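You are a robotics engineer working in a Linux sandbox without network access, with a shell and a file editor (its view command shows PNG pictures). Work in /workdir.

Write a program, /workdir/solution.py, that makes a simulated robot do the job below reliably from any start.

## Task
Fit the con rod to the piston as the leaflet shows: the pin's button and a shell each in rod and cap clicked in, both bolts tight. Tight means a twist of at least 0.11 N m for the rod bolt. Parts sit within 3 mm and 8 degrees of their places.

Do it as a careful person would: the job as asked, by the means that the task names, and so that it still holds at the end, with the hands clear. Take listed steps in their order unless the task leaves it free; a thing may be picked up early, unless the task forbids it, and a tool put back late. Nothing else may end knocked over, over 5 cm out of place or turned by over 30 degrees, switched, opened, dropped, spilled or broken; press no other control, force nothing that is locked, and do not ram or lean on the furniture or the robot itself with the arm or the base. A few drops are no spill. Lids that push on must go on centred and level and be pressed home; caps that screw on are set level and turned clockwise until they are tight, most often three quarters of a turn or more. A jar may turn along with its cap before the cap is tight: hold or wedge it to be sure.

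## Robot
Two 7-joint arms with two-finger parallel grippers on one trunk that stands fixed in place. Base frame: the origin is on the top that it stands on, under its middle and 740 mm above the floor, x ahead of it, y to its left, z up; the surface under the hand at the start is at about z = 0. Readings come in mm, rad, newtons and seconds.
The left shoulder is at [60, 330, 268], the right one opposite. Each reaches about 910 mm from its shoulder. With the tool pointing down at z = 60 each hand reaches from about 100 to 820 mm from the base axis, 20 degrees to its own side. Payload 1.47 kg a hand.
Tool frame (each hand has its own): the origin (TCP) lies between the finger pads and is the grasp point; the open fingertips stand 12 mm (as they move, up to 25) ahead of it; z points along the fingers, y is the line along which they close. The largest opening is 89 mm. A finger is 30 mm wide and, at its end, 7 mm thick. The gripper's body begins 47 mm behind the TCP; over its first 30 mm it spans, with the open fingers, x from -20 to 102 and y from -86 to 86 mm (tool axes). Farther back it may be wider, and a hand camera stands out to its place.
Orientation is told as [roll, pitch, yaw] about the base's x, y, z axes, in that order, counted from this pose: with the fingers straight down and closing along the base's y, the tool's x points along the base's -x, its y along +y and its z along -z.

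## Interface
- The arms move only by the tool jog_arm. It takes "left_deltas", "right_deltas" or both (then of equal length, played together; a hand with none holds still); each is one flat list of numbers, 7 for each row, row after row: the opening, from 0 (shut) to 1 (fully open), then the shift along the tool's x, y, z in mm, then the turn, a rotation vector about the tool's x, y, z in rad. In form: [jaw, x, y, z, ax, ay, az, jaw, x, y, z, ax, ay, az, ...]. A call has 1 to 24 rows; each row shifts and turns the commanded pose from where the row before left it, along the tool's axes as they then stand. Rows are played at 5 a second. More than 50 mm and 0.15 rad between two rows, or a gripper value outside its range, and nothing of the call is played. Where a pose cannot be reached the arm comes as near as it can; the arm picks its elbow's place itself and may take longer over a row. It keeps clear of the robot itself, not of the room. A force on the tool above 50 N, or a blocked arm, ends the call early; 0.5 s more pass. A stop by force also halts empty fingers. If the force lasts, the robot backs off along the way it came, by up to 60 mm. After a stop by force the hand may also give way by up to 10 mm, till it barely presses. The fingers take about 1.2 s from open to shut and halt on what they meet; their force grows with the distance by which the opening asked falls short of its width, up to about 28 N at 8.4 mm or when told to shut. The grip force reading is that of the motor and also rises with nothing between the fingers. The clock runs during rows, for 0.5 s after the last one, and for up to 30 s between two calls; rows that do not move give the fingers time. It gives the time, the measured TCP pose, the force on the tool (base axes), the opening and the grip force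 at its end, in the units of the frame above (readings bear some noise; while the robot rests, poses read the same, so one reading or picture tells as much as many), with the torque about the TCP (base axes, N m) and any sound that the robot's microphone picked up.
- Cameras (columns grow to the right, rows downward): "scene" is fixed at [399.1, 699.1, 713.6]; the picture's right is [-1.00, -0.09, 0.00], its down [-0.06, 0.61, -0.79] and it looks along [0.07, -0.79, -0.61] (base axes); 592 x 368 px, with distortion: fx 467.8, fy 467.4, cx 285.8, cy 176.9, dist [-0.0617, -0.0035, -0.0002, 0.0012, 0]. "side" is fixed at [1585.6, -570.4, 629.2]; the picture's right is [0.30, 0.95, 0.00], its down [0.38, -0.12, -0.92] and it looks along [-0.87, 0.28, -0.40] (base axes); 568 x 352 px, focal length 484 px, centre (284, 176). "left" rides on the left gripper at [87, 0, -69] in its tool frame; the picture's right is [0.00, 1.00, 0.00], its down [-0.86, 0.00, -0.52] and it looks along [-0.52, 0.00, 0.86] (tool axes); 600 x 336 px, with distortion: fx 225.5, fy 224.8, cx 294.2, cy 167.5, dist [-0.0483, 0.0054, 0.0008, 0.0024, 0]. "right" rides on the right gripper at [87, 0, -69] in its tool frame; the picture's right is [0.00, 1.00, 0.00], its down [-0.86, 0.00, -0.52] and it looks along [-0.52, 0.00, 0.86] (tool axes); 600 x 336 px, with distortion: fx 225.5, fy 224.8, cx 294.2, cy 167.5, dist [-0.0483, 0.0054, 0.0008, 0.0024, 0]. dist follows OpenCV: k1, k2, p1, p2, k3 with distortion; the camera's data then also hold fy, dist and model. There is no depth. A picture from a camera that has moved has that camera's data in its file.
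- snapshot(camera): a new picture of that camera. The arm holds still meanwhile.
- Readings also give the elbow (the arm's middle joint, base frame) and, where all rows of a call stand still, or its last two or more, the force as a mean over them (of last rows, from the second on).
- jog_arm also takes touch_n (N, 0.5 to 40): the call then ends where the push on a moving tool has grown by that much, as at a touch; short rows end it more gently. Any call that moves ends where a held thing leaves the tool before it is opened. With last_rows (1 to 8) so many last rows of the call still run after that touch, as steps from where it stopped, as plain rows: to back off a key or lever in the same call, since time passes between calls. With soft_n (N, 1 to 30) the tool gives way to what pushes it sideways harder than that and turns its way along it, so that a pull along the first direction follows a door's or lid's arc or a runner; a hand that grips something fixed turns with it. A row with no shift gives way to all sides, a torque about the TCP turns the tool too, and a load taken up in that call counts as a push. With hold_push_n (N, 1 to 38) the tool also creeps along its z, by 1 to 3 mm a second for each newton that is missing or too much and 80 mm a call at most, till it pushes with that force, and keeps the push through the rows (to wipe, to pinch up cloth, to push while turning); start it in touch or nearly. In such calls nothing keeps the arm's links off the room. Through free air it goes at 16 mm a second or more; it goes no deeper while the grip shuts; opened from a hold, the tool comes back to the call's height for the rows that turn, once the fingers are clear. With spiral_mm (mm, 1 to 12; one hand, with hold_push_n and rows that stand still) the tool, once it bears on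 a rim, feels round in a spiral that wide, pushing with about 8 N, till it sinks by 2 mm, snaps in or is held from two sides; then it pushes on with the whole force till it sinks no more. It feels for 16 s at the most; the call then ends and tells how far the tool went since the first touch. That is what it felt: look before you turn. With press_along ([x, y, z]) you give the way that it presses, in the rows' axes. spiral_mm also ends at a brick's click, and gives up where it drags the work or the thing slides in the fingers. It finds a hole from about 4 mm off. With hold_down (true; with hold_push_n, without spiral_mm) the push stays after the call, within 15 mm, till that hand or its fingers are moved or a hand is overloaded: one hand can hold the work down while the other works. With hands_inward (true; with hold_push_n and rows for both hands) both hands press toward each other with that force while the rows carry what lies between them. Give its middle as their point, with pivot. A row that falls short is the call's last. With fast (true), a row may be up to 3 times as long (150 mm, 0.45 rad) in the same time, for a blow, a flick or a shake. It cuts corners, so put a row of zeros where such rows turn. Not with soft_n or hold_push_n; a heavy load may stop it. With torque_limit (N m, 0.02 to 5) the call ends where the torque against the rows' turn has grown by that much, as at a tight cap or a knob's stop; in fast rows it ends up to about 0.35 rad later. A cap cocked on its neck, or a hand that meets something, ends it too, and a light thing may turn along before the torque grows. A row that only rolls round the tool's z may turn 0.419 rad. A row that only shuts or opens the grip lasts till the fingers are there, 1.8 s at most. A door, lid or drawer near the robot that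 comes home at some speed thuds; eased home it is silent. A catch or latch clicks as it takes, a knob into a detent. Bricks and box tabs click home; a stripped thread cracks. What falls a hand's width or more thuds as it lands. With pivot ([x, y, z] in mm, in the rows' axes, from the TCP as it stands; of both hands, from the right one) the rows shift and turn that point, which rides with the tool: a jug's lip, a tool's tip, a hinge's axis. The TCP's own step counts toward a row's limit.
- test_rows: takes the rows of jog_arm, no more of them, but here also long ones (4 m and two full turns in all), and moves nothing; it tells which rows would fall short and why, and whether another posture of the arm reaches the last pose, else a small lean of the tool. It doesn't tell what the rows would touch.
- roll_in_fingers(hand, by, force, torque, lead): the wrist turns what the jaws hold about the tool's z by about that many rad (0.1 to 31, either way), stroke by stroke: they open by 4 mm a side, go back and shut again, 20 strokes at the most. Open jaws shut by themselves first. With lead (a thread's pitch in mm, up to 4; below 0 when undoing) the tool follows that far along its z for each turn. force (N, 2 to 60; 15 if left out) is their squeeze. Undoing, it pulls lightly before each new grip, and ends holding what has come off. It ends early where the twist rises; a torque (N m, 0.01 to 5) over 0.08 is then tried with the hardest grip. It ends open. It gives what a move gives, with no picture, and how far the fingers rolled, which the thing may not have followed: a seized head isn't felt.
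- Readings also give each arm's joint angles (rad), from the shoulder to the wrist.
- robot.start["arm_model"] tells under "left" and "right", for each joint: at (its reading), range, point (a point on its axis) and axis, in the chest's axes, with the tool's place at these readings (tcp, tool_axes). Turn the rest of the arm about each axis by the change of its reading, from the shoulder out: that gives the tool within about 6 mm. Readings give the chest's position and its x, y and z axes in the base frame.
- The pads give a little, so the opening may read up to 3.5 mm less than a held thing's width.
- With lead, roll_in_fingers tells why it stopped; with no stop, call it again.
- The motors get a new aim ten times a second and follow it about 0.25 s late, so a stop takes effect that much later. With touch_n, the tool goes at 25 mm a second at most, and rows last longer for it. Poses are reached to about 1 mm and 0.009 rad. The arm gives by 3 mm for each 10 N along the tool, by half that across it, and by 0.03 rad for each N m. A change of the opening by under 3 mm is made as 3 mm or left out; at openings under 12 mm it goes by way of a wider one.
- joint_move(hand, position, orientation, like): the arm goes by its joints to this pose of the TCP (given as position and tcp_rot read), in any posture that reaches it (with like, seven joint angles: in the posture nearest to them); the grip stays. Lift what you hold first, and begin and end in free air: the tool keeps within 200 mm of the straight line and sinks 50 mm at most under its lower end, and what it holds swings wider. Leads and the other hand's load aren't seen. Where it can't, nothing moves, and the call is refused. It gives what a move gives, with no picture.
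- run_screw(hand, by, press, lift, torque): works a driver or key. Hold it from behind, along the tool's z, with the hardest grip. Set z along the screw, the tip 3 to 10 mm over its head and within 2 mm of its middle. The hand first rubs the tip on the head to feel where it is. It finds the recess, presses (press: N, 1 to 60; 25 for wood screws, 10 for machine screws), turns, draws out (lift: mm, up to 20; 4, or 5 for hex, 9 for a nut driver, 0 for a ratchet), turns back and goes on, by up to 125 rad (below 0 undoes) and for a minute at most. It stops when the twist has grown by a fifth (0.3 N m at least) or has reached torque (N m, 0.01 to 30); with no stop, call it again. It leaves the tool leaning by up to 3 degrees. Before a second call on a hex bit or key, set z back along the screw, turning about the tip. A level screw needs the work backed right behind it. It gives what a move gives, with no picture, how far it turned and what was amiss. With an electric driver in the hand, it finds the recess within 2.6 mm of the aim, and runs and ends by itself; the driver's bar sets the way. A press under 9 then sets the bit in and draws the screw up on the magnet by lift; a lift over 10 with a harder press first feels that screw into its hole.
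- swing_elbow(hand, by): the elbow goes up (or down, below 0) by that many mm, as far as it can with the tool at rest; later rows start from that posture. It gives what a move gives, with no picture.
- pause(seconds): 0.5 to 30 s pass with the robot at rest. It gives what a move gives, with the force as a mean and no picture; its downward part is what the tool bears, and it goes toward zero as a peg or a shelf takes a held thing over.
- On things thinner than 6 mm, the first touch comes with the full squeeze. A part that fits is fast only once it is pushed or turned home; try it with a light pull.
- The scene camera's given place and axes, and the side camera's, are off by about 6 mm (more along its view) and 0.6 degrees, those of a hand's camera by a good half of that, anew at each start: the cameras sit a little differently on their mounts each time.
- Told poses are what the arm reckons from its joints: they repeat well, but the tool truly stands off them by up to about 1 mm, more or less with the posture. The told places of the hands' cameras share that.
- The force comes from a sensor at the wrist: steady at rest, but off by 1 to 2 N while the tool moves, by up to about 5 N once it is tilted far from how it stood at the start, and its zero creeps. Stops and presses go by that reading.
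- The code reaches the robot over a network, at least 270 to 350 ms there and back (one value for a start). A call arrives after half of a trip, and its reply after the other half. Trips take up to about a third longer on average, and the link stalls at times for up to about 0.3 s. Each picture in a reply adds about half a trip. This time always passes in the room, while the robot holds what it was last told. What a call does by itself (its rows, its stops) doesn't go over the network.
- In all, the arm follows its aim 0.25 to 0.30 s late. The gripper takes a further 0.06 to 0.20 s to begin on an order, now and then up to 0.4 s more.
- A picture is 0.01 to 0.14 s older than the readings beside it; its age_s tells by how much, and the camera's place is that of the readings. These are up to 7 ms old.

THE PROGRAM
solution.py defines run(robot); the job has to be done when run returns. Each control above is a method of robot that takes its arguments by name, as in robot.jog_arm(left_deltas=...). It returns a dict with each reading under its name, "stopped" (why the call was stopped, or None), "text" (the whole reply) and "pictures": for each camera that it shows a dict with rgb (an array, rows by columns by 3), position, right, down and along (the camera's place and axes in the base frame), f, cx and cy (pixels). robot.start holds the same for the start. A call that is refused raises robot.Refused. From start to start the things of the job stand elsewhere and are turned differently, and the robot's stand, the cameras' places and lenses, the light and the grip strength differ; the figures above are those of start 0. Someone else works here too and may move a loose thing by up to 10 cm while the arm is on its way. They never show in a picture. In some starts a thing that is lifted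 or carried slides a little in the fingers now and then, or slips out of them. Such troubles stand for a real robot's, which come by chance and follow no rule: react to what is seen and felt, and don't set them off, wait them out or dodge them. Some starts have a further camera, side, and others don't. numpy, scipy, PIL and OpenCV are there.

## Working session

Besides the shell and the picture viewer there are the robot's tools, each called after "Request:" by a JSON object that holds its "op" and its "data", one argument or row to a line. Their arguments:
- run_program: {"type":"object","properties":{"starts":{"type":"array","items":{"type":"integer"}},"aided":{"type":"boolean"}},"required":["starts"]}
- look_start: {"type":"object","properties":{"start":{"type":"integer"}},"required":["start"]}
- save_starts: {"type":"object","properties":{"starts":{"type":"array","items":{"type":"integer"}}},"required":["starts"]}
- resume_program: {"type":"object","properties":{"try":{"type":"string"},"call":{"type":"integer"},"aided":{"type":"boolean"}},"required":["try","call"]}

Start 0 reads:
clock: 0.0
left_position: [527.7, 2.7, 303.0]
left_tcp_rot: [0.0, 0.0, 0.0]
left_contact_force: [0.0, 0.0, 0.0]
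left_ft_torque: [0.0, 0.0, 0.0]
left_finger_gap: 88.8
left_finger_force: 0.1
left_joint angles: [0.264, 0.356, 0.443, 1.401, -0.152, 1.419, -2.436]
left_elbow: [195.9, 270.0, 526.0]
right_position: [362.8, -386.9, 340.8]
right_tcp_rot: [0.0, 0.0, 0.0]
right_contact_force: [0.0, 0.0, 0.0]
right_ft_torque: [0.0, 0.0, 0.0]
right_finger_gap: 88.8
right_finger_force: 0.0
right_joint angles: [-0.951, -0.702, 0.517, 2.225, 0.325, 1.55, 2.594]
right_elbow: [-9.1, -189.0, 521.1]
chest position: [0.0, 0.1, 267.9]
chest axes: [[1.0, 0.0, 0.0], [0.0, 1.0, 0.0], [0.0, 0.0, 1.0]]
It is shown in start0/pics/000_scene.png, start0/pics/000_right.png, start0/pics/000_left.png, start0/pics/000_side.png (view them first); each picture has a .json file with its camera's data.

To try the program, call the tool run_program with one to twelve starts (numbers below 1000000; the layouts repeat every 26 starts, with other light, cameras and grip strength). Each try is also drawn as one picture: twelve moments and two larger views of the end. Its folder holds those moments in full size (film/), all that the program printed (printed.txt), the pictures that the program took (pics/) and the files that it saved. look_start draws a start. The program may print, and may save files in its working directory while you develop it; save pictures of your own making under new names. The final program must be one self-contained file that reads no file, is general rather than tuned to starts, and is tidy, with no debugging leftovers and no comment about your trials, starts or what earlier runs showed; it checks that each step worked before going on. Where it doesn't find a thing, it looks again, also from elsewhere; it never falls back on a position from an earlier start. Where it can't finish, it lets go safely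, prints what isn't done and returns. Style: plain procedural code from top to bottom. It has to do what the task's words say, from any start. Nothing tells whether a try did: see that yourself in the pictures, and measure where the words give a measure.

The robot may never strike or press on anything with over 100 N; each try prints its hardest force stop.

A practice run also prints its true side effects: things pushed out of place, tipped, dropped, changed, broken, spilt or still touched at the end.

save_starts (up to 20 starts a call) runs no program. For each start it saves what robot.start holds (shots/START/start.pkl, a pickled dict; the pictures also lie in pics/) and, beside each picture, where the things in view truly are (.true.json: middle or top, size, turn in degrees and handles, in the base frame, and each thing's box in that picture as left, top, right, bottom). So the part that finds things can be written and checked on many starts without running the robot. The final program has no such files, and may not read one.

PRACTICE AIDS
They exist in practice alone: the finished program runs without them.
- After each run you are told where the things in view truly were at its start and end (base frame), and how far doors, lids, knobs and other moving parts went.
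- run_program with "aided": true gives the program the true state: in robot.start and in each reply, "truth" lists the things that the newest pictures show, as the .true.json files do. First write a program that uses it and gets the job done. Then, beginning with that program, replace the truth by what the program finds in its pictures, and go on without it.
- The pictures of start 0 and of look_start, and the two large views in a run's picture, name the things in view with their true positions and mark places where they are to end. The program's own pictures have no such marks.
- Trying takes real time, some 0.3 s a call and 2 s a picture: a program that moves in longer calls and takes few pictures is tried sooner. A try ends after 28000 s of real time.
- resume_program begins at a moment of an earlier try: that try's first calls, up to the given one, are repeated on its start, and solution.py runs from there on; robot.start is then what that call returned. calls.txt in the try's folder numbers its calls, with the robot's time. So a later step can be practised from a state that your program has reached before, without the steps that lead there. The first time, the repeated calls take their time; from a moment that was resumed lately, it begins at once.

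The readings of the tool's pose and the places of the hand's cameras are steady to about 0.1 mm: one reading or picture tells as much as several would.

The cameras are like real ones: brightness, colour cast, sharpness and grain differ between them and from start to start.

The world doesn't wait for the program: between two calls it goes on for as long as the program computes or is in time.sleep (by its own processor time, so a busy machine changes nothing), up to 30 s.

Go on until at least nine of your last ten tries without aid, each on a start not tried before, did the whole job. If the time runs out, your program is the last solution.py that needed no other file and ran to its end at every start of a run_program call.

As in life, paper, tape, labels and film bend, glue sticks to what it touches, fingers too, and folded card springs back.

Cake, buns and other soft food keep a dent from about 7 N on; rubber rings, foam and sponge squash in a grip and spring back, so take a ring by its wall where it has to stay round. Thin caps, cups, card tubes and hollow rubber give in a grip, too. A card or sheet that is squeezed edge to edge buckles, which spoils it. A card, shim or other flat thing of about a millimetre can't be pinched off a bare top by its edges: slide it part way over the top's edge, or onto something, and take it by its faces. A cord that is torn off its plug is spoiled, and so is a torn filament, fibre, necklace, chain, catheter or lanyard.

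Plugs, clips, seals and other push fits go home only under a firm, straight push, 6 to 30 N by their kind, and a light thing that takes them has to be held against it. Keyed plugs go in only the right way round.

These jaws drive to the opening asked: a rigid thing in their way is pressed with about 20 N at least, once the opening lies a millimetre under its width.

```bash
cd /workdir; ls -laR . | head -50; nproc; free -g; python3 -c "import cv2, scipy, numpy; print(cv2.__version__, scipy.__version__, numpy.__version__)"; pip list 2>/dev/null
```

```text
.:
total 16
drwxr-xr-x  4 agent agent 4096 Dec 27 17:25 .
drwxr-xr-x 22 root  root  4096 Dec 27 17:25 ..
drwxr-xr-x  2 agent agent 4096 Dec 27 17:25 pics
drwxr-xr-x  3 agent agent 4096 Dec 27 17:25 start0

./pics:
total 8
drwxr-xr-x 2 agent agent 4096 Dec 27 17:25 .
drwxr-xr-x 4 agent agent 4096 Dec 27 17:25 ..

./start0:
total 12
drwxr-xr-x 3 agent agent 4096 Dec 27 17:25 .
drwxr-xr-x 4 agent agent 4096 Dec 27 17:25 ..
drwxr-xr-x 2 agent agent 4096 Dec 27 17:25 pics

./start0/pics:
total 1168
drwxr-xr-x 2 agent agent   4096 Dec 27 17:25 .
drwxr-xr-x 3 agent agent   4096 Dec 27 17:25 ..
-rw-r--r-- 1 agent agent    270 Jan  1  1970 000_left.json
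-rw-r--r-- 1 agent agent 213190 Jan  1  1970 000_left.png
-rw-r--r-- 1 agent agent    273 Jan  1  1970 000_right.json
-rw-r--r-- 1 agent agent 317867 Jan  1  1970 000_right.png
-rw-r--r-- 1 agent agent    276 Jan  1  1970 000_scene.json
-rw-r--r-- 1 agent agent 318126 Jan  1  1970 000_scene.png
-rw-r--r-- 1 agent agent    195 Jan  1  1970 000_side.json
-rw-r--r-- 1 agent agent 313000 Jan  1  1970 000_side.png
2
               total        used        free      shared  buff/cache   available
Mem:               3           0           3           0           0           3
Swap:              0           0           0
4.12.0 1.16.1 2.3.5
```

View /workdir/start0/pics/000_scene.png

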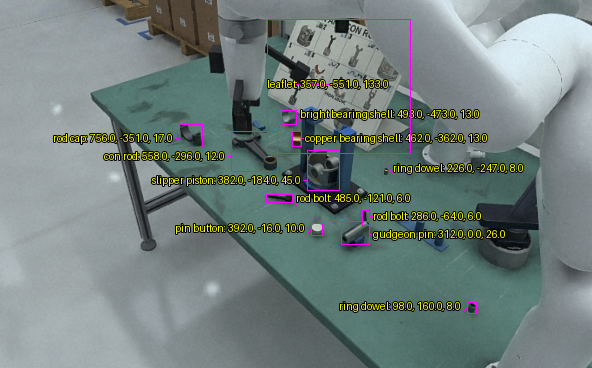

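View /workdir/start0/pics/000_right.png

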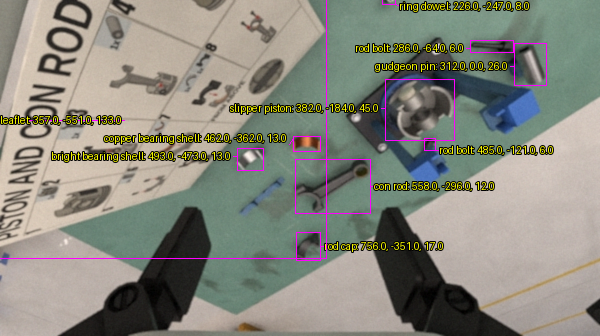

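View /workdir/start0/pics/000_left.png

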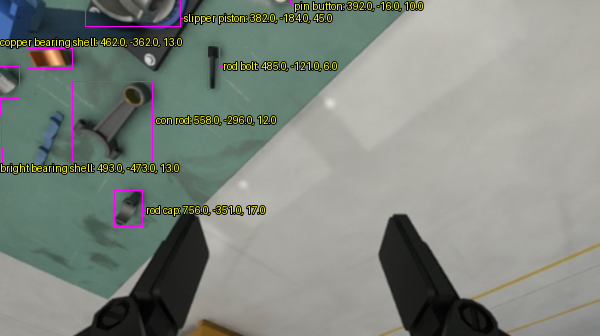

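View /workdir/start0/pics/000_side.png

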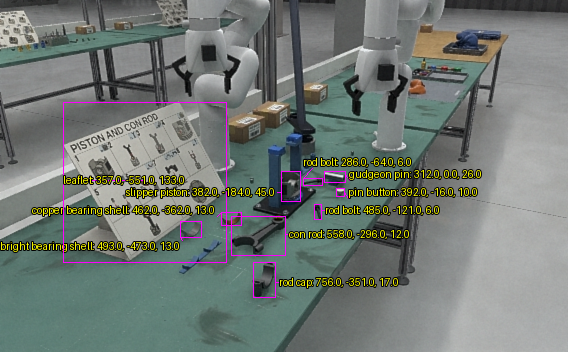

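Request:
{"op": "save_starts", "data": {
  "starts": [0,1,2,3,4,5,6,7,8,9,10,11,12,13,14,15,16,17,18,19]
}}

```text
shots/0: start.pkl, pics/000_scene.true.json, pics/000_right.true.json, pics/000_left.true.json, pics/000_side.true.json
shots/1: start.pkl, pics/000_scene.true.json, pics/000_right.true.json, pics/000_left.true.json, pics/000_side.true.json
shots/2: start.pkl, pics/000_scene.true.json, pics/000_right.true.json, pics/000_left.true.json, pics/000_side.true.json
shots/3: start.pkl, pics/000_scene.true.json, pics/000_right.true.json, pics/000_left.true.json, pics/000_side.true.json
shots/4: start.pkl, pics/000_scene.true.json, pics/000_right.true.json, pics/000_left.true.json, pics/000_side.true.json
shots/5: start.pkl, pics/000_scene.true.json, pics/000_right.true.json, pics/000_left.true.json, pics/000_side.true.json
shots/6: start.pkl, pics/000_scene.true.json, pics/000_right.true.json, pics/000_left.true.json, pics/000_side.true.json
shots/7: start.pkl, pics/000_scene.true.json, pics/000_right.true.json, pics/000_left.true.json, pics/000_side.true.json
shots/8: start.pkl, pics/000_scene.true.json, pics/000_right.true.json, pics/000_left.true.json, pics/000_side.true.json
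shots/9: start.pkl, pics/000_scene.true.json, pics/000_right.true.json, pics/000_left.true.json, pics/000_side.true.json
shots/10: start.pkl, pics/000_scene.true.json, pics/000_right.true.json, pics/000_left.true.json, pics/000_side.true.json
shots/11: start.pkl, pics/000_scene.true.json, pics/000_right.true.json, pics/000_left.true.json, pics/000_side.true.json
shots/12: start.pkl, pics/000_scene.true.json, pics/000_right.true.json, pics/000_left.true.json, pics/000_side.true.json
shots/13: start.pkl, pics/000_scene.true.json, pics/000_right.true.json, pics/000_left.true.json, pics/000_side.true.json
shots/14: start.pkl, pics/000_scene.true.json, pics/000_right.true.json, pics/000_left.true.json, pics/000_side.true.json
shots/15: start.pkl, pics/000_scene.true.json, pics/000_right.true.json, pics/000_left.true.json, pics/000_side.true.json
shots/16: start.pkl, pics/000_scene.true.json, pics/000_right.true.json, pics/000_left.true.json, pics/000_side.true.json
shots/17: start.pkl, pics/000_scene.true.json, pics/000_right.true.json, pics/000_left.true.json, pics/000_side.true.json
shots/18: start.pkl, pics/000_scene.true.json, pics/000_right.true.json, pics/000_left.true.json, pics/000_side.true.json
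shots/19: start.pkl, pics/000_scene.true.json, pics/000_right.true.json, pics/000_left.true.json, pics/000_side.true.json
```

```bash
cd /workdir; cat start0/pics/*.json; ls -R shots | head -40
```

```text
{"position": [441.3, 2.4, 371.8], "right": [0.0011, 1.0, -0.0005], "down": [0.8553, -0.0007, 0.5182], "along": [0.5182, -0.0011, -0.8553], "f": 225.5, "cx": 294.2, "cy": 167.5, "fy": 224.8, "dist": [-0.0483, 0.0054, 0.0008, 0.0024, 0], "model": "radial", "age_s": 0.023}{"position": [275.8, -386.8, 410.4], "right": [0.0003, 1.0, -0.0003], "down": [0.8555, -0.0001, 0.5179], "along": [0.5179, -0.0005, -0.8555], "f": 225.5, "cx": 294.2, "cy": 167.5, "fy": 224.8, "dist": [-0.0483, 0.0054, 0.0008, 0.0024, 0], "model": "radial", "age_s": 0.041}{"position": [399.1, 699.1, 713.6], "right": [-0.9956, -0.0941, 0.0], "down": [-0.0575, 0.6084, -0.7916], "along": [0.0745, -0.7881, -0.6111], "f": 467.8, "cx": 285.8, "cy": 176.9, "fy": 467.4, "dist": [-0.0617, -0.0035, -0.0002, 0.0012, 0], "model": "radial", "age_s": 0.052}{"position": [1585.6, -570.4, 629.2], "right": [0.3035, 0.9528, 0.0], "down": [0.3821, -0.1217, -0.9161], "along": [-0.8729, 0.2781, -0.401], "f": 483.6, "cx": 284.0, "cy": 176.0, "age_s": 0.018}shots:
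0
1
10
11
12
13
14
15
16
17
18
19
2
3
4
5
6
7
8
9

shots/0:
pics
start.pkl

shots/0/pics:
000_left.json
000_left.png
000_left.true.json
000_right.json
000_right.png
000_right.true.json
000_scene.json
000_scene.png
000_scene.true.json
000_side.json
000_side.png
000_side.true.json
```

Request:
{"op": "save_starts", "data": {
  "starts": [20,21,22,23,24,25,26,27,28,29,30,31,32,33,34,35,36,37,38,39]
}}

```text
shots/20: start.pkl, pics/000_scene.true.json, pics/000_right.true.json, pics/000_left.true.json, pics/000_side.true.json
shots/21: start.pkl, pics/000_scene.true.json, pics/000_right.true.json, pics/000_left.true.json, pics/000_side.true.json
shots/22: start.pkl, pics/000_scene.true.json, pics/000_right.true.json, pics/000_left.true.json, pics/000_side.true.json
shots/23: start.pkl, pics/000_scene.true.json, pics/000_right.true.json, pics/000_left.true.json, pics/000_side.true.json
shots/24: start.pkl, pics/000_scene.true.json, pics/000_right.true.json, pics/000_left.true.json, pics/000_side.true.json
shots/25: start.pkl, pics/000_scene.true.json, pics/000_right.true.json, pics/000_left.true.json, pics/000_side.true.json
shots/26: start.pkl, pics/000_scene.true.json, pics/000_right.true.json, pics/000_left.true.json, pics/000_side.true.json
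shots/27: start.pkl, pics/000_scene.true.json, pics/000_right.true.json, pics/000_left.true.json, pics/000_side.true.json
shots/28: start.pkl, pics/000_scene.true.json, pics/000_right.true.json, pics/000_left.true.json, pics/000_side.true.json
shots/29: start.pkl, pics/000_scene.true.json, pics/000_right.true.json, pics/000_left.true.json, pics/000_side.true.json
shots/30: start.pkl, pics/000_scene.true.json, pics/000_right.true.json, pics/000_left.true.json, pics/000_side.true.json
shots/31: start.pkl, pics/000_scene.true.json, pics/000_right.true.json, pics/000_left.true.json, pics/000_side.true.json
shots/32: start.pkl, pics/000_scene.true.json, pics/000_right.true.json, pics/000_left.true.json, pics/000_side.true.json
shots/33: start.pkl, pics/000_scene.true.json, pics/000_right.true.json, pics/000_left.true.json, pics/000_side.true.json
shots/34: start.pkl, pics/000_scene.true.json, pics/000_right.true.json, pics/000_left.true.json, pics/000_side.true.json
shots/35: start.pkl, pics/000_scene.true.json, pics/000_right.true.json, pics/000_left.true.json, pics/000_side.true.json
shots/36: start.pkl, pics/000_scene.true.json, pics/000_right.true.json, pics/000_left.true.json, pics/000_side.true.json
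shots/37: start.pkl, pics/000_scene.true.json, pics/000_right.true.json, pics/000_left.true.json, pics/000_side.true.json
shots/38: start.pkl, pics/000_scene.true.json, pics/000_right.true.json, pics/000_left.true.json, pics/000_side.true.json
shots/39: start.pkl, pics/000_scene.true.json, pics/000_right.true.json, pics/000_left.true.json, pics/000_side.true.json
```

```bash
cd /workdir; cat shots/0/pics/000_scene.true.json; python3 -c "
import pickle
d=pickle.load(open('shots/0/start.pkl','rb'))
for k,v in d.items():
    if k=='pictures':
        for c,p in v.items(): print(c,{a:(b if a!='rgb' else b.shape) for a,b in p.items()})
    else: print(k,':',v)
"
```

```text
{"time_s": 0.0, "things": [{"name": "con rod", "centre": [558.0, -296.0, 12.0], "size": [85.0, 24.0, 158.0], "yaw": 38.0, "tilt": 90, "foot_top_z": [0.0, 24.0], "box": [231, 131, 277, 171]}, {"name": "gudgeon pin", "centre": [312.0, 0.0, 26.0], "size": [24.0, 24.0, 64.0], "yaw": 135.0, "tilt": 90, "foot_top_z": [13.0, 39.0], "box": [341, 221, 369, 244]}, {"name": "rod cap", "centre": [756.0, -351.0, 17.0], "size": [85.0, 24.0, 34.0], "yaw": 142.0, "tilt": 0, "foot_top_z": [0.0, 34.0], "box": [179, 124, 202, 147]}, {"name": "ring dowel", "centre": [226.0, -247.0, 8.0], "size": [12.0, 11.0, 16.0], "yaw": 140.0, "tilt": 0, "foot_top_z": [0.0, 16.0], "box": [383, 167, 389, 175]}, {"name": "ring dowel", "centre": [98.0, 160.0, 8.0], "size": [12.0, 11.0, 16.0], "yaw": 62.0, "tilt": 0, "foot_top_z": [0.0, 16.0], "box": [467, 302, 476, 313]}, {"name": "pin button", "centre": [392.0, -16.0, 10.0], "size": [24.0, 24.0, 20.0], "yaw": -61.0, "tilt": 0, "foot_top_z": [0.0, 20.0], "box": [311, 223, 322, 235]}, {"name": "copper bearing shell", "centre": [462.0, -362.0, 13.0], "size": [50.0, 22.0, 25.0], "yaw": 91.0, "tilt":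 0, "foot_top_z": [0.0, 25.0], "box": [292, 131, 301, 146]}, {"name": "bright bearing shell", "centre": [493.0, -473.0, 13.0], "size": [50.0, 22.0, 25.0], "yaw": 122.0, "tilt": 0, "foot_top_z": [0.0, 25.0], "box": [281, 110, 296, 124]}, {"name": "rod bolt", "centre": [286.0, -64.0, 6.0], "size": [16.0, 16.0, 62.0], "yaw": -26.0, "tilt": 85, "foot_top_z": [-6.0, 19.0], "box": [362, 210, 369, 225]}, {"name": "rod bolt", "centre": [485.0, -121.0, 6.0], "size": [16.0, 16.0, 62.0], "yaw": 53.0, "tilt": 85, "foot_top_z": [-6.0, 19.0], "box": [266, 194, 292, 202]}, {"name": "leaflet", "centre": [357.0, -551.0, 133.0], "size": [420.0, 193.0, 265.0], "yaw": 137.0, "tilt": 0, "foot_top_z": [0.0, 265.0], "box": [267, 19, 410, 153]}, {"name": "slipper piston", "centre": [382.0, -184.0, 45.0], "size": [84.0, 66.0, 84.0], "yaw": 135.0, "tilt": 90, "foot_top_z": [12.0, 78.0], "box": [307, 150, 339, 190]}]}stopped : None
text : clock: 0.0
left_position: [527.7, 2.7, 303.0]
left_tcp_rot: [0.0, 0.0, 0.0]
left_contact_force: [0.0, 0.0, 0.0]
left_ft_torque: [0.0, 0.0, 0.0]
left_finger_gap: 88.8
left_finger_force: 0.1
left_joint angles: [0.264, 0.356, 0.443, 1.401, -0.152, 1.419, -2.436]
left_elbow: [195.9, 270.0, 526.0]
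right_position: [362.8, -386.9, 340.8]
right_tcp_rot: [0.0, 0.0, 0.0]
right_contact_force: [0.0, 0.0, 0.0]
right_ft_torque: [0.0, 0.0, 0.0]
right_finger_gap: 88.8
right_finger_force: 0.0
right_joint angles: [-0.951, -0.702, 0.517, 2.225, 0.325, 1.55, 2.594]
right_elbow: [-9.1, -189.0, 521.1]
chest position: [0.0, 0.1, 267.9]
chest axes: [[1.0, 0.0, 0.0], [0.0, 1.0, 0.0], [0.0, 0.0, 1.0]]
clock : 0.0
left_position : [527.7, 2.7, 303.0]
left_tcp_rot : [0.0, 0.0, 0.0]
left_contact_force : [0.0, 0.0, 0.0]
left_ft_torque : [0.0, 0.0, 0.0]
left_finger_gap : 88.8
left_finger_force : 0.1
left_joint angles : [0.264, 0.356, 0.443, 1.401, -0.152, 1.419, -2.436]
left_elbow : [195.9, 270.0, 526.0]
right_position : [362.8, -386.9, 340.8]
right_tcp_rot : [0.0, 0.0, 0.0]
right_contact_force : [0.0, 0.0, 0.0]
right_ft_torque : [0.0, 0.0, 0.0]
right_finger_gap : 88.8
right_finger_force : 0.0
right_joint angles : [-0.951, -0.702, 0.517, 2.225, 0.325, 1.55, 2.594]
right_elbow : [-9.1, -189.0, 521.1]
chest position : [0.0, 0.1, 267.9]
chest axes : [[1.0, 0.0, 0.0], [0.0, 1.0, 0.0], [0.0, 0.0, 1.0]]
scene {'position': array([399.1, 699.1, 713.6]), 'right': array([-0.9956, -0.0941,  0.    ]), 'down': array([-0.0575,  0.6084, -0.7916]), 'along': array([ 0.0745, -0.7881, -0.6111]), 'f': 467.8, 'cx': 285.8, 'cy': 176.9, 'fy': 467.4, 'dist': array([-0.0617, -0.0035, -0.0002,  0.0012,  0.    ]), 'model': 'radial', 'age_s': 0.052, 'rgb': (368, 592, 3)}
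right {'position': array([ 275.8, -386.8,  410.4]), 'right': array([ 3.e-04,  1.e+00, -3.e-04]), 'down': array([ 8.555e-01, -1.000e-04,  5.179e-01]), 'along': array([ 5.179e-01, -5.000e-04, -8.555e-01]), 'f': 225.5, 'cx': 294.2, 'cy': 167.5, 'fy': 224.8, 'dist': array([-0.0483,  0.0054,  0.0008,  0.0024,  0.    ]), 'model': 'radial', 'age_s': 0.041, 'rgb': (336, 600, 3)}
left {'position': array([441.3,   2.4, 371.8]), 'right': array([ 1.1e-03,  1.0e+00, -5.0e-04]), 'down': array([ 8.553e-01, -7.000e-04,  5.182e-01]), 'along': array([ 0.5182, -0.0011, -0.8553]), 'f': 225.5, 'cx': 294.2, 'cy': 167.5, 'fy': 224.8, 'dist': array([-0.0483,  0.0054,  0.0008,  0.0024,  0.    ]), 'model': 'radial', 'age_s': 0.023, 'rgb': (336, 600, 3)}
side {'position': array([1585.6, -570.4,  629.2]), 'right': array([0.3035, 0.9528, 0.    ]), 'down': array([ 0.3821, -0.1217, -0.9161]), 'along': array([-0.8729,  0.2781, -0.401 ]), 'f': 483.6, 'cx': 284.0, 'cy': 176.0, 'age_s': 0.018, 'rgb': (352, 568, 3)}
arm_model : {'left': {'at': [0.26372, 0.35587, 0.44262, 1.4008, -0.15184, 1.41825, -2.43683], 'range': [[-3.05433, 3.05433], [-2.02458, 2.05949], [-3.05433, 3.05433], [-0.05236, 3.15905], [-3.05433, 3.05433], [-1.65806, 3.10669], [-3.05433, 3.05433]], 'point': [[60.0, 330.0, 0.0], [60.0, 330.0, 0.0], [158.5, 303.4, 274.7], [195.6, 270.1, 258.2], [469.9, 52.1, 281.9], [469.9, 52.1, 281.9], [527.8, 2.8, 184.9]], 'axis': [[0.0, 0.0, -1.0], [0.2607, 0.9654, 0.0], [-0.3363, 0.0908, -0.9374], [0.6232, 0.7677, -0.1492], [-0.7528, 0.6405, 0.1518], [0.6481, 0.7616, 0.0002], [-0.0003, -0.0001, 1.0]], 'slides': [False, False, False, False, False, False, False], 'tcp': [527.8, 2.8, 35.1], 'tool_axes': [[-1.0, 0.0003, -0.0003], [0.0003, 1.0, 0.0001], [0.0003, 0.0001, -1.0]]}, 'right': {'at': [-0.95103, -0.70197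, 0.51749, 2.22599, 0.32498, 1.55073, 2.59338], 'range': [[-3.05433, 3.05433], [-2.02458, 2.05949], [-3.05433, 3.05433], [-0.05236, 3.15905], [-3.05433, 3.05433], [-1.65806, 3.10669], [-3.05433, 3.05433]], 'point': [[60.0, -330.0, 0.0], [60.0, -330.0, 0.0], [-49.9, -176.0, 223.8], [-8.5, -189.3, 253.2], [298.0, -347.3, 319.7], [298.0, -347.3, 319.7], [362.8, -386.9, 222.7]], 'axis': [[0.0, 0.0, 1.0], [0.814, 0.5808, 0.0], [-0.375, 0.5256, 0.7636], [0.4881, 0.8123, -0.3194], [0.8534, -0.5208, -0.0202], [0.5209, 0.8536, -0.0001], [-0.0002, 0.0, -1.0]], 'slides': [False, False, False, False, False, False, False], 'tcp': [362.8, -386.9, 72.9], 'tool_axes': [[-1.0, -0.0003, 0.0002], [-0.0003, 1.0, 0.0], [-0.0002, 0.0, -1.0]]}}
```

```bash
cd /workdir; mkdir -p v tools; cat > tools/mont.py <<'EOF'
import sys, cv2, numpy as np
def mont(files, out, cols=2, scale=1.0, crop=None, labels=None):
    ims=[]
    for i,f in enumerate(files):
        im=cv2.imread(f) if isinstance(f,str) else f
        if crop: im=im[crop[1]:crop[3],crop[0]:crop[2]]
        im=cv2.resize(im,None,fx=scale,fy=scale,interpolation=cv2.INTER_CUBIC if scale>1 else cv2.INTER_AREA)
        lab=labels[i] if labels else (f[-26:] if isinstance(f,str) else str(i))
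        cv2.putText(im,lab,(3,13),0,0.45,(0,255,255),1)
        ims.append(im)
    h=max(i.shape[0] for i in ims); w=max(i.shape[1] for i in ims)
    rows=(len(ims)+cols-1)//cols
    M=np.zeros((h*rows,w*cols,3),np.uint8)
    for k,im in enumerate(ims):
        M[(k//cols)*h:(k//cols)*h+im.shape[0],(k%cols)*w:(k%cols)*w+im.shape[1]]=im
    cv2.imwrite(out,M)
if __name__=='__main__':
    out=sys.argv[1]; cols=int(sys.argv[2]); scale=float(sys.argv[3])
    fs=sys.argv[4:]; crop=None
    if fs[0].startswith('c='): crop=[int(x) for x in fs[0][2:].split(',')]; fs=fs[1:]
    mont(fs,out,cols,scale,crop)
EOF
python3 tools/mont.py v/a.png 3 1.0 shots/{0,1,2,3,4,5,6,7,8,9,10,11}/pics/000_scene.png
python3 - <<'EOF'
import json,glob,pickle
for s in range(40):
    T={}
    for f in glob.glob(f'shots/{s}/pics/*.true.json'):
        for t in json.load(open(f))['things']:
            T[(t['name'],tuple(t['centre']))]=t
    d=pickle.load(open(f'shots/{s}/start.pkl','rb'))
    if s<27:
      print(s,'L',d['left_position'],'R',d['right_position'],'chest',d['chest position'][2], len(T))
      print('   ',' | '.join(f"{k[0].replace(' bearing shell','').replace('slipper ','').replace('gudgeon ','').replace('ring ','').replace('rod ','')} {int(k[1][0])},{int(k[1][1])},{int(k[1][2])} y{int(t['yaw'])}" for k,t in sorted(T.items())))
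EOF
```

```text
0 L [527.7, 2.7, 303.0] R [362.8, -386.9, 340.8] chest 267.9 12
    bright 493,-473,13 y122 | con rod 558,-296,12 y38 | copper 462,-362,13 y91 | pin 312,0,26 y135 | leaflet 357,-551,133 y137 | pin button 392,-16,10 y-61 | dowel 98,160,8 y62 | dowel 226,-247,8 y140 | bolt 286,-64,6 y-26 | bolt 485,-121,6 y53 | cap 756,-351,17 y142 | piston 382,-184,45 y135
1 L [463.1, -1.3, 352.0] R [412.5, -489.8, 329.5] chest 268.0 12
    bright 641,-179,13 y-3 | con rod 628,-359,12 y35 | copper 695,-688,13 y-157 | pin 382,-71,26 y135 | leaflet 347,-629,133 y129 | pin button 428,-384,10 y86 | dowel 331,-118,8 y-25 | dowel 520,-72,8 y145 | bolt 408,50,6 y0 | bolt 512,-163,6 y74 | cap 497,-486,17 y-173 | piston 453,-255,45 y135
2 L [315.8, -53.7, 373.2] R [378.6, -483.3, 291.4] chest 268.0 12
    bright 641,-452,13 y162 | con rod 656,-299,12 y14 | copper 546,-640,13 y-64 | pin 382,-71,26 y135 | leaflet 331,-650,133 y127 | pin button 253,-29,10 y-64 | dowel 404,-347,8 y95 | dowel 465,-59,8 y72 | bolt 341,-321,6 y-111 | bolt 457,22,6 y105 | cap 542,-145,17 y-54 | piston 453,-255,45 y135
3 L [462.5, -9.7, 300.4] R [386.3, -510.7, 290.2] chest 267.9 12
    bright 692,-664,13 y-67 | con rod 664,-318,12 y19 | copper 456,-435,13 y-21 | pin 382,-71,26 y135 | leaflet 410,-677,133 y125 | pin button 348,-138,10 y-27 | dowel 175,82,8 y-13 | dowel 222,-289,8 y118 | bolt 344,-297,7 y59 | bolt 349,-7,6 y-13 | cap 592,-595,17 y-9 | piston 453,-255,45 y135
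4 L [461.6, 34.1, 243.0] R [427.4, -364.1, 293.9] chest 268.0 11
    bright 534,-111,13 y-131 | con rod 627,-265,12 y58 | copper 787,-306,13 y143 | pin 312,0,26 y135 | leaflet 349,-596,133 y154 | pin button 167,96,10 y153 | dowel 268,85,8 y-30 | bolt 79,185,6 y-131 | bolt 228,-169,6 y-42 | cap 466,-349,17 y-53 | piston 382,-184,45 y135
5 L [319.1, -30.1, 373.1] R [343.5, -310.1, 373.0] chest 267.8 12
    bright 514,-89,13 y100 | con rod 642,-225,12 y45 | copper 391,-408,13 y142 | pin 312,0,26 y135 | leaflet 398,-631,133 y129 | pin button 272,-98,10 y55 | dowel 203,47,8 y76 | dowel 370,-31,8 y153 | bolt 201,-157,6 y-97 | bolt 205,130,6 y89 | cap 345,-321,17 y172 | piston 382,-184,45 y135
6 L [389.8, -40.3, 324.1] R [416.8, -494.6, 353.6] chest 268.1 12
    bright 637,-204,13 y-39 | con rod 644,-412,12 y56 | copper 599,-558,13 y94 | pin 382,-71,26 y135 | leaflet 314,-641,133 y136 | pin button 376,-394,10 y162 | dowel 310,-107,8 y98 | dowel 497,-136,8 y121 | bolt 278,-72,6 y141 | bolt 562,-160,6 y-3 | cap 507,-602,17 y-39 | piston 453,-255,45 y135
7 L [461.4, -33.7, 243.7] R [454.3, -451.5, 269.6] chest 268.0 12
    bright 363,-436,13 y3 | con rod 726,-318,12 y41 | copper 772,-511,13 y-52 | pin 382,-71,26 y135 | leaflet 363,-703,133 y127 | pin button 349,-311,10 y3 | dowel 262,-200,8 y0 | dowel 448,-29,8 y-77 | bolt 188,8,6 y-122 | bolt 270,103,6 y36 | cap 550,-409,17 y70 | piston 453,-255,45 y135
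8 L [462.3, -19.0, 304.6] R [379.4, -458.7, 365.1] chest 268.0 11
    bright 559,-379,13 y9 | con rod 625,-278,12 y75 | copper 544,-530,13 y41 | pin 312,0,26 y135 | leaflet 357,-619,133 y132 | pin button 367,-37,10 y159 | dowel 214,-203,8 y64 | dowel 220,27,8 y87 | bolt 462,-30,6 y-54 | cap 533,-128,17 y-148 | piston 382,-184,45 y135
9 L [390.3, -29.0, 301.6] R [413.7, -457.4, 331.4] chest 268.0 12
    bright 516,-388,13 y73 | con rod 672,-319,12 y29 | copper 754,-432,13 y-180 | pin 382,-71,26 y135 | leaflet 352,-691,133 y136 | pin button 172,-125,10 y-10 | dowel 295,-55,8 y149 | dowel 363,-163,8 y103 | bolt 320,-302,6 y-124 | bolt 451,-35,6 y43 | cap 383,-429,17 y104 | piston 453,-255,45 y135
10 L [386.5, -62.5, 336.8] R [364.0, -527.5, 347.4] chest 267.9 12
    bright 515,-458,13 y-71 | con rod 588,-272,12 y69 | copper 301,-297,13 y-151 | pin 312,0,26 y135 | leaflet 283,-608,133 y142 | pin button 427,33,10 y113 | dowel 108,139,8 y130 | dowel 181,-323,8 y47 | bolt 228,89,6 y86 | bolt 455,-102,6 y19 | cap 442,-406,17 y-119 | piston 382,-184,45 y135
11 L [317.2, -45.6, 372.8] R [68.4, -730.5, 292.5] chest 268.0 12
    bright 219,105,13 y-79 | con rod 163,-22,12 y177 | copper 297,17,13 y23 | pin 130,-429,26 y-90 | leaflet 532,-86,133 y-110 | pin button 286,-645,10 y150 | dowel 27,-530,8 y-118 | dowel 191,-606,8 y-100 | bolt 321,-406,6 y91 | bolt 410,-397,6 y71 | cap 316,-219,17 y109 | piston 210,-250,45 y-90
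12 L [462.8, -15.4, 264.0] R [186.3, -710.4, 323.4] chest 268.1 12
    bright 469,-442,13 y-161 | con rod 673,-265,12 y42 | copper 565,-618,13 y154 | pin 382,-71,26 y135 | leaflet 333,-659,133 y142 | pin button 167,45,10 y126 | dowel 374,39,8 y-174 | dowel 428,-115,8 y132 | bolt 274,-243,6 y140 | bolt 558,-72,6 y64 | cap 738,-453,17 y67 | piston 453,-255,45 y135
13 L [383.1, -78.0, 338.8] R [392.4, -456.6, 353.9] chest 268.1 11
    bright 452,-84,13 y-42 | con rod 666,-241,12 y31 | copper 784,-334,13 y-167 | pin 312,0,26 y135 | leaflet 323,-609,133 y114 | pin button 312,-99,9 y-96 | dowel 100,-96,8 y-169 | bolt 157,-139,6 y91 | bolt 279,174,6 y159 | cap 377,-348,17 y-173 | piston 382,-184,45 y135
14 L [491.2, -16.1, 320.0] R [405.5, -447.9, 366.7] chest 268.0 12
    bright 626,-190,13 y-17 | con rod 645,-352,12 y54 | copper 676,-623,13 y91 | pin 382,-71,26 y135 | leaflet 344,-608,133 y140 | pin button 284,8,10 y40 | dowel 141,-181,8 y-85 | dowel 519,-47,8 y47 | bolt 291,-329,6 y159 | bolt 331,59,6 y83 | cap 752,-419,17 y-147 | piston 453,-255,45 y135
15 L [373.1, 118.8, 343.0] R [334.3, -203.7, 355.6] chest 268.1 12
    bright 285,372,13 y178 | con rod 70,151,12 y151 | copper 274,68,13 y-160 | pin 80,-179,26 y-90 | leaflet 456,341,133 y-85 | pin button 153,-272,10 y-86 | dowel 115,-128,8 y-86 | dowel 160,-161,8 y74 | bolt 42,-113,6 y147 | bolt 304,-24,6 y95 | cap 265,-110,17 y63 | piston 160,0,45 y-90
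16 L [461.1, -34.6, 243.2] R [391.6, -502.6, 341.9] chest 268.0 12
    bright 506,-196,13 y37 | con rod 650,-245,12 y11 | copper 678,-428,13 y-19 | pin 312,0,26 y135 | leaflet 288,-600,133 y151 | pin button 340,-53,10 y-163 | dowel 375,72,8 y172 | dowel 514,-21,8 y128 | bolt 124,-233,7 y18 | bolt 300,-268,6 y-153 | cap 462,-333,17 y-38 | piston 382,-184,45 y135
17 L [389.7, -32.6, 320.8] R [374.5, -550.0, 328.4] chest 268.0 12
    bright 487,-496,13 y-131 | con rod 694,-422,12 y48 | copper 660,-578,13 y-56 | pin 382,-71,26 y135 | leaflet 392,-663,133 y133 | pin button 285,93,10 y-36 | dowel 202,-180,8 y149 | dowel 210,110,8 y34 | bolt 128,-61,6 y-111 | bolt 483,-86,6 y139 | cap 540,-387,17 y-170 | piston 453,-255,45 y135
18 L [462.6, -8.4, 280.5] R [413.3, -490.2, 295.8] chest 268.1 12
    bright 706,-599,12 y-174 | con rod 689,-272,12 y56 | copper 674,-540,17 y55 | pin 382,-71,26 y135 | leaflet 439,-657,133 y139 | pin button 555,-332,10 y-107 | dowel 331,-338,8 y112 | dowel 331,-131,8 y-166 | bolt 243,30,6 y49 | bolt 360,-196,6 y172 | cap 647,-442,17 y152 | piston 453,-255,45 y135
19 L [373.6, 117.7, 314.5] R [401.2, -229.4, 274.9] chest 268.1 13
    bright 303,126,13 y-102 | con rod 186,184,12 y-159 | copper 103,10,13 y-160 | pin 130,-229,26 y-90 | leaflet 531,211,133 y-85 | parts carton 630,-490,35 y-93 | pin button 380,67,10 y-57 | dowel 150,-401,8 y-124 | dowel 296,-218,8 y-23 | bolt 332,-289,6 y89 | bolt 427,-175,6 y-18 | cap 352,-3,17 y-11 | piston 210,-50,45 y-90
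20 L [496.9, -33.1, 286.4] R [388.4, -389.0, 340.8] chest 268.0 12
    bright 524,-499,13 y-27 | con rod 712,-301,12 y75 | copper 758,-501,13 y174 | pin 382,-71,26 y135 | leaflet 457,-681,133 y124 | pin button 539,-384,10 y-171 | dowel 463,-120,8 y-96 | dowel 546,-135,8 y-47 | bolt 162,39,6 y123 | bolt 308,-282,6 y150 | cap 608,-207,17 y-170 | piston 453,-255,45 y135
21 L [68.2, 730.7, 373.3] R [385.6, 67.5, 359.2] chest 268.1 10
    bright 115,764,13 y-116 | con rod 40,494,12 y-157 | copper 242,458,13 y12 | pin 130,71,26 y-90 | pin button 468,114,10 y16 | dowel 342,216,8 y91 | bolt 16,234,6 y-160 | bolt 267,122,6 y131 | cap 324,370,17 y56 | piston 210,250,45 y-90
22 L [316.8, 47.3, 373.1] R [382.6, -260.7, 343.1] chest 267.9 12
    bright 431,-186,13 y34 | con rod 569,-136,12 y52 | copper 704,-242,13 y67 | pin 241,70,26 y135 | leaflet 349,-561,133 y129 | pin button -42,75,10 y-115 | dowel 281,56,8 y54 | dowel 320,165,8 y159 | bolt 102,120,6 y133 | bolt 442,72,6 y71 | cap 461,-277,17 y2 | piston 311,-113,45 y135
23 L [68.3, 730.5, 356.3] R [458.3, 63.4, 266.4] chest 268.1 12
    bright 316,222,13 y23 | con rod 230,545,12 y-178 | copper 318,634,13 y171 | pin 130,171,26 y-90 | parts carton 630,-90,35 y-93 | pin button 91,458,10 y49 | dowel 76,95,8 y-113 | dowel 123,252,8 y-114 | bolt 169,214,6 y127 | bolt 235,49,8 y130 | cap 106,686,17 y-172 | piston 210,350,45 y-90
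24 L [386.2, -65.2, 319.2] R [354.3, -533.6, 358.3] chest 268.0 12
    bright 615,-195,13 y51 | con rod 612,-382,12 y33 | copper 786,-611,13 y47 | pin 312,-71,26 y135 | leaflet 373,-705,133 y124 | pin button 311,-378,10 y-92 | dowel 258,-222,8 y17 | dowel 510,-241,8 y-98 | bolt 27,-140,6 y-86 | bolt 317,41,6 y117 | cap 413,-439,17 y136 | piston 382,-255,45 y135
25 L [454.6, -87.9, 279.0] R [372.4, -521.7, 308.2] chest 267.9 12
    bright 652,-596,13 y167 | con rod 712,-304,12 y42 | copper 754,-541,13 y171 | pin 382,-71,26 y135 | leaflet 423,-645,133 y147 | pin button 370,-137,10 y-148 | dowel 515,-188,8 y166 | dowel 598,-183,8 y-88 | bolt 180,4,6 y-47 | bolt 358,-187,6 y128 | cap 317,-314,17 y159 | piston 453,-255,45 y135
26 L [462.3, 16.3, 314.9] R [344.1, -428.6, 349.7] chest 268.0 12
    bright 493,-473,13 y122 | con rod 558,-296,12 y38 | copper 462,-362,13 y91 | pin 312,0,26 y135 | leaflet 357,-551,133 y137 | pin button 392,-16,10 y-61 | dowel 98,160,8 y62 | dowel 226,-247,8 y140 | bolt 286,-64,6 y-26 | bolt 485,-121,6 y53 | cap 756,-351,17 y142 | piston 382,-184,45 y135
```

View /workdir/v/a.png

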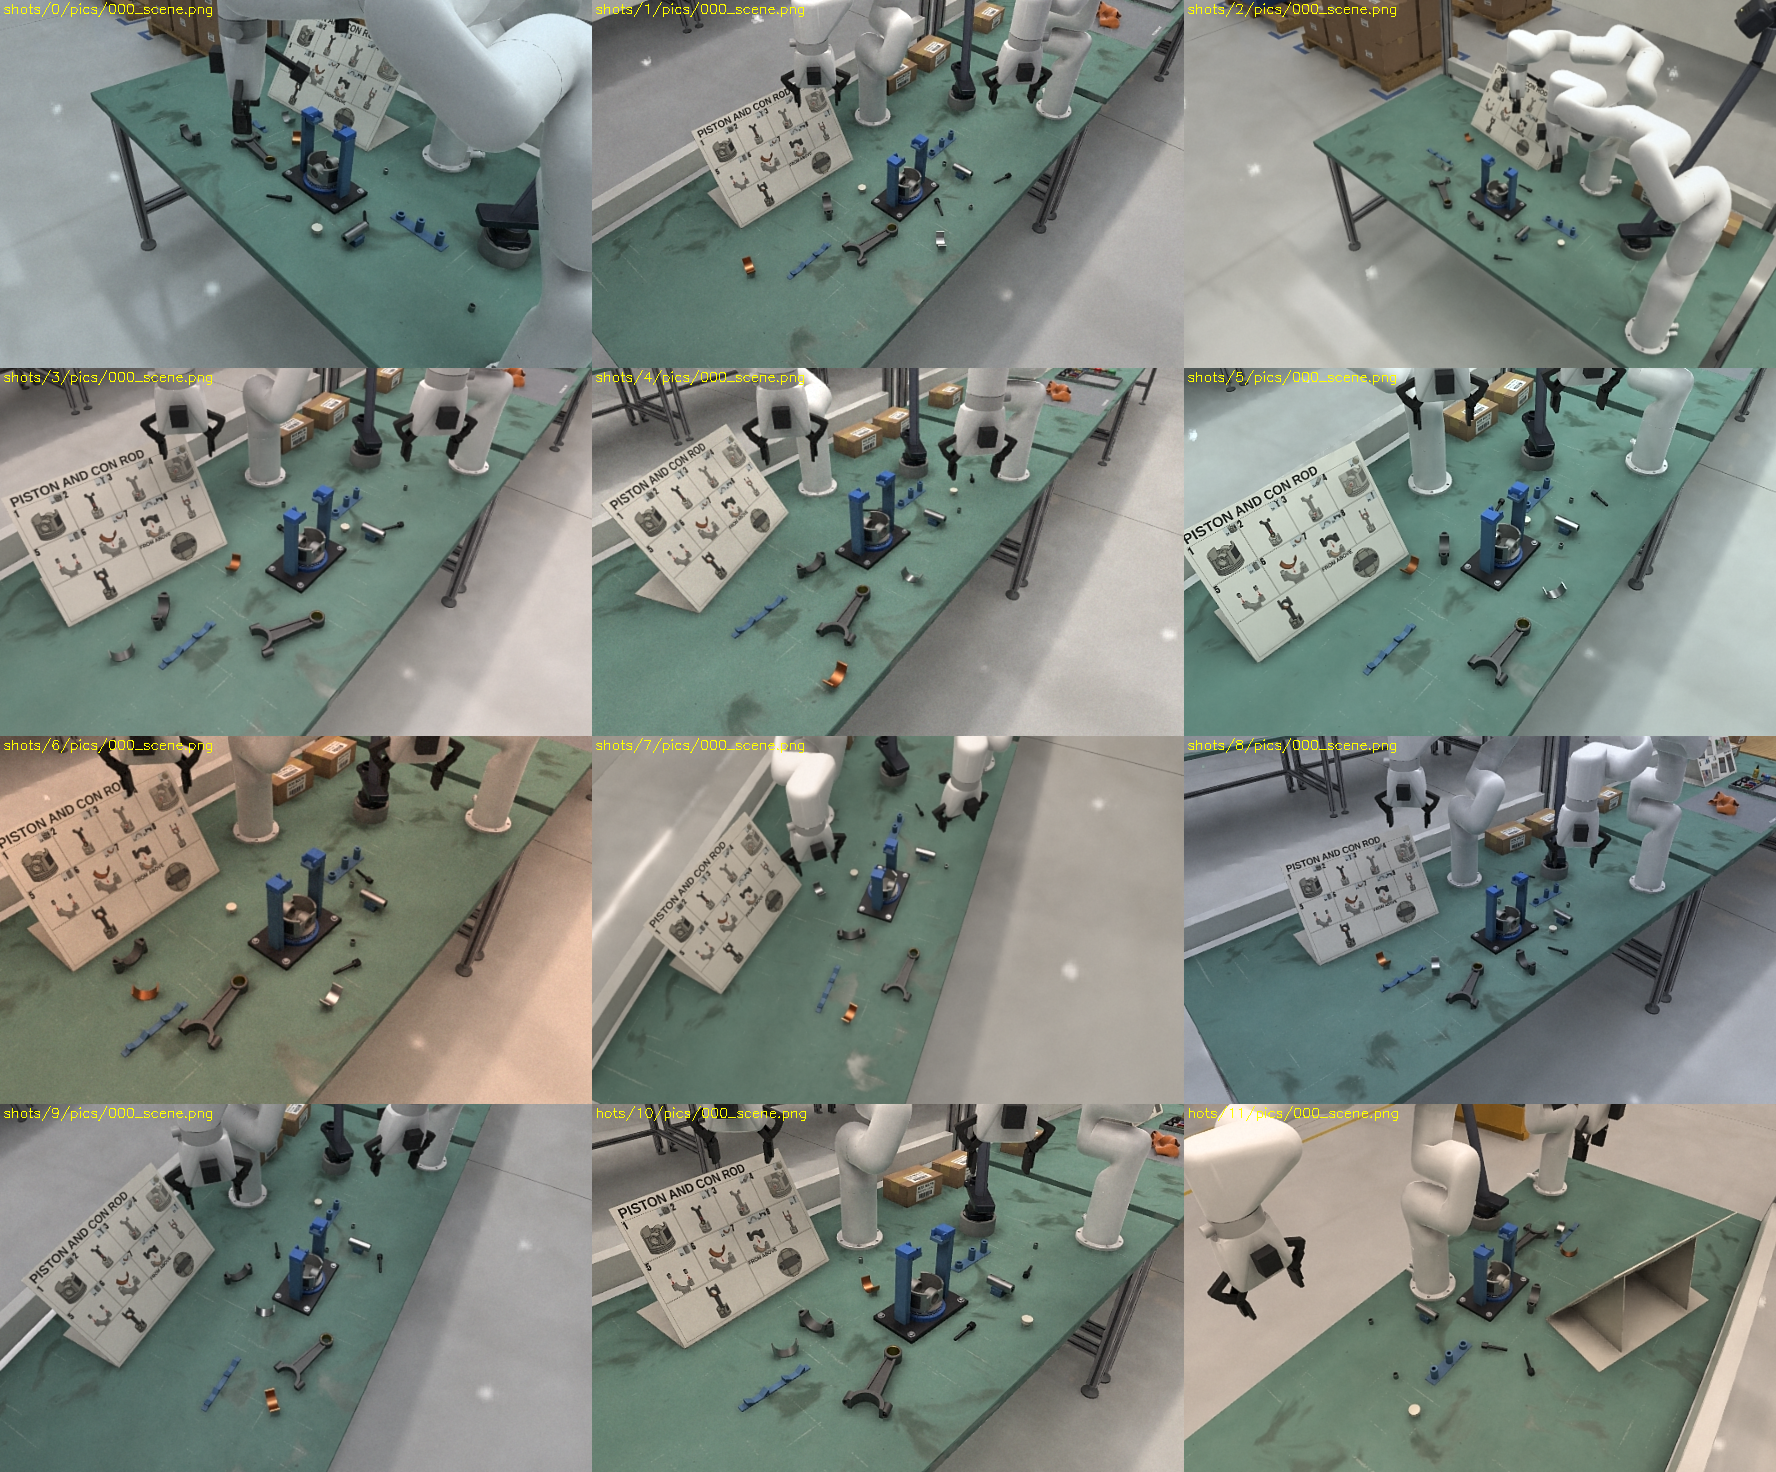

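```bash
cd /workdir; cat > base.py <<'EOF'
import numpy as np, cv2, pickle, json
from scipy.spatial.transform import Rotation as Rot
R0=np.diag([-1.,1.,-1.])
def unit(v):
    v=np.asarray(v,float); return v/np.linalg.norm(v)
def rpy2R(r): return Rot.from_euler('xyz',r).as_matrix()@R0
def R2rpy(R): return Rot.from_matrix(R@R0.T).as_euler('xyz')
def Rz(a): return Rot.from_rotvec([0,0,a]).as_matrix()
CAM_P=np.array([87.,0,-69]); 
CAM_R=np.array([[0,1,0],[-0.8555,0,-0.5179],[-0.5179,0,0.8555]]).T
def tool_for_cam(pos,target,down_hint):
    z=unit(np.array(target,float)-pos); d=np.array(down_hint,float); d=unit(d-z*(d@z)); r=np.cross(d,z)
    Rc=np.stack([r,d,z],1); R=Rc@CAM_R.T
    R=Rot.from_matrix(R).as_matrix()
    return np.array(pos)-R@CAM_P,R
def pose(r,h): return np.array(r[h+'_position'],float), rpy2R(r[h+'_tcp_rot'])
def jm(robot,h,p,R,**k):
    try:
        r=robot.joint_move(hand=h,position=[float(x) for x in p],orientation=[float(x) for x in R2rpy(R)],**k)
        print('jm',h,np.round(p),r['stopped'],r[h+'_position'],r[h+'_joint angles'])
        return r
    except robot.Refused as e:
        print('refused',h,np.round(p),e); return None
EOF
cat base.py > solution.py; cat >> solution.py <<'EOF'
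def run(robot):
    s=robot.start
    print(s.keys())
    T={t['name']:t for t in s['truth']} if isinstance(s['truth'],list) else s['truth']
    print(T)
    r=robot.jog_arm(left_deltas=[1,0,40,-20,0,0,0]*5)
    print(r['text']); print(r.keys(), r['pictures'].keys())
    L=T['leaflet']; c=np.array(L['centre']); a=np.radians(L['yaw']); u=np.array([np.cos(a),np.sin(a),0]); n=np.array([np.sin(a),-np.cos(a),0])
    nn=unit(n*0.8+np.array([0,0,0.6]))
    up=np.cross(nn,u); up*=np.sign(up[2])
    for du,dv,d in [(0,0,260),(-110,50,170),(0,50,170),(110,50,170),(110,-40,170),(0,-40,170),(-110,-40,170)]:
        tg=c+u*du+up*dv
        p,R=tool_for_cam(tg+nn*d+np.array([0,0,30]),tg,-up)
        # fingers hang below the view; turn so that they point down-ish
        p2,R2=tool_for_cam(tg+nn*d+np.array([0,0,30]),tg,up)
        print(np.round(R2[:,2],2),np.round(p2))
        r=jm(robot,'right',p2,R2)
        if r: robot.snapshot(camera='right')
EOF
```

```text
(no output)
```

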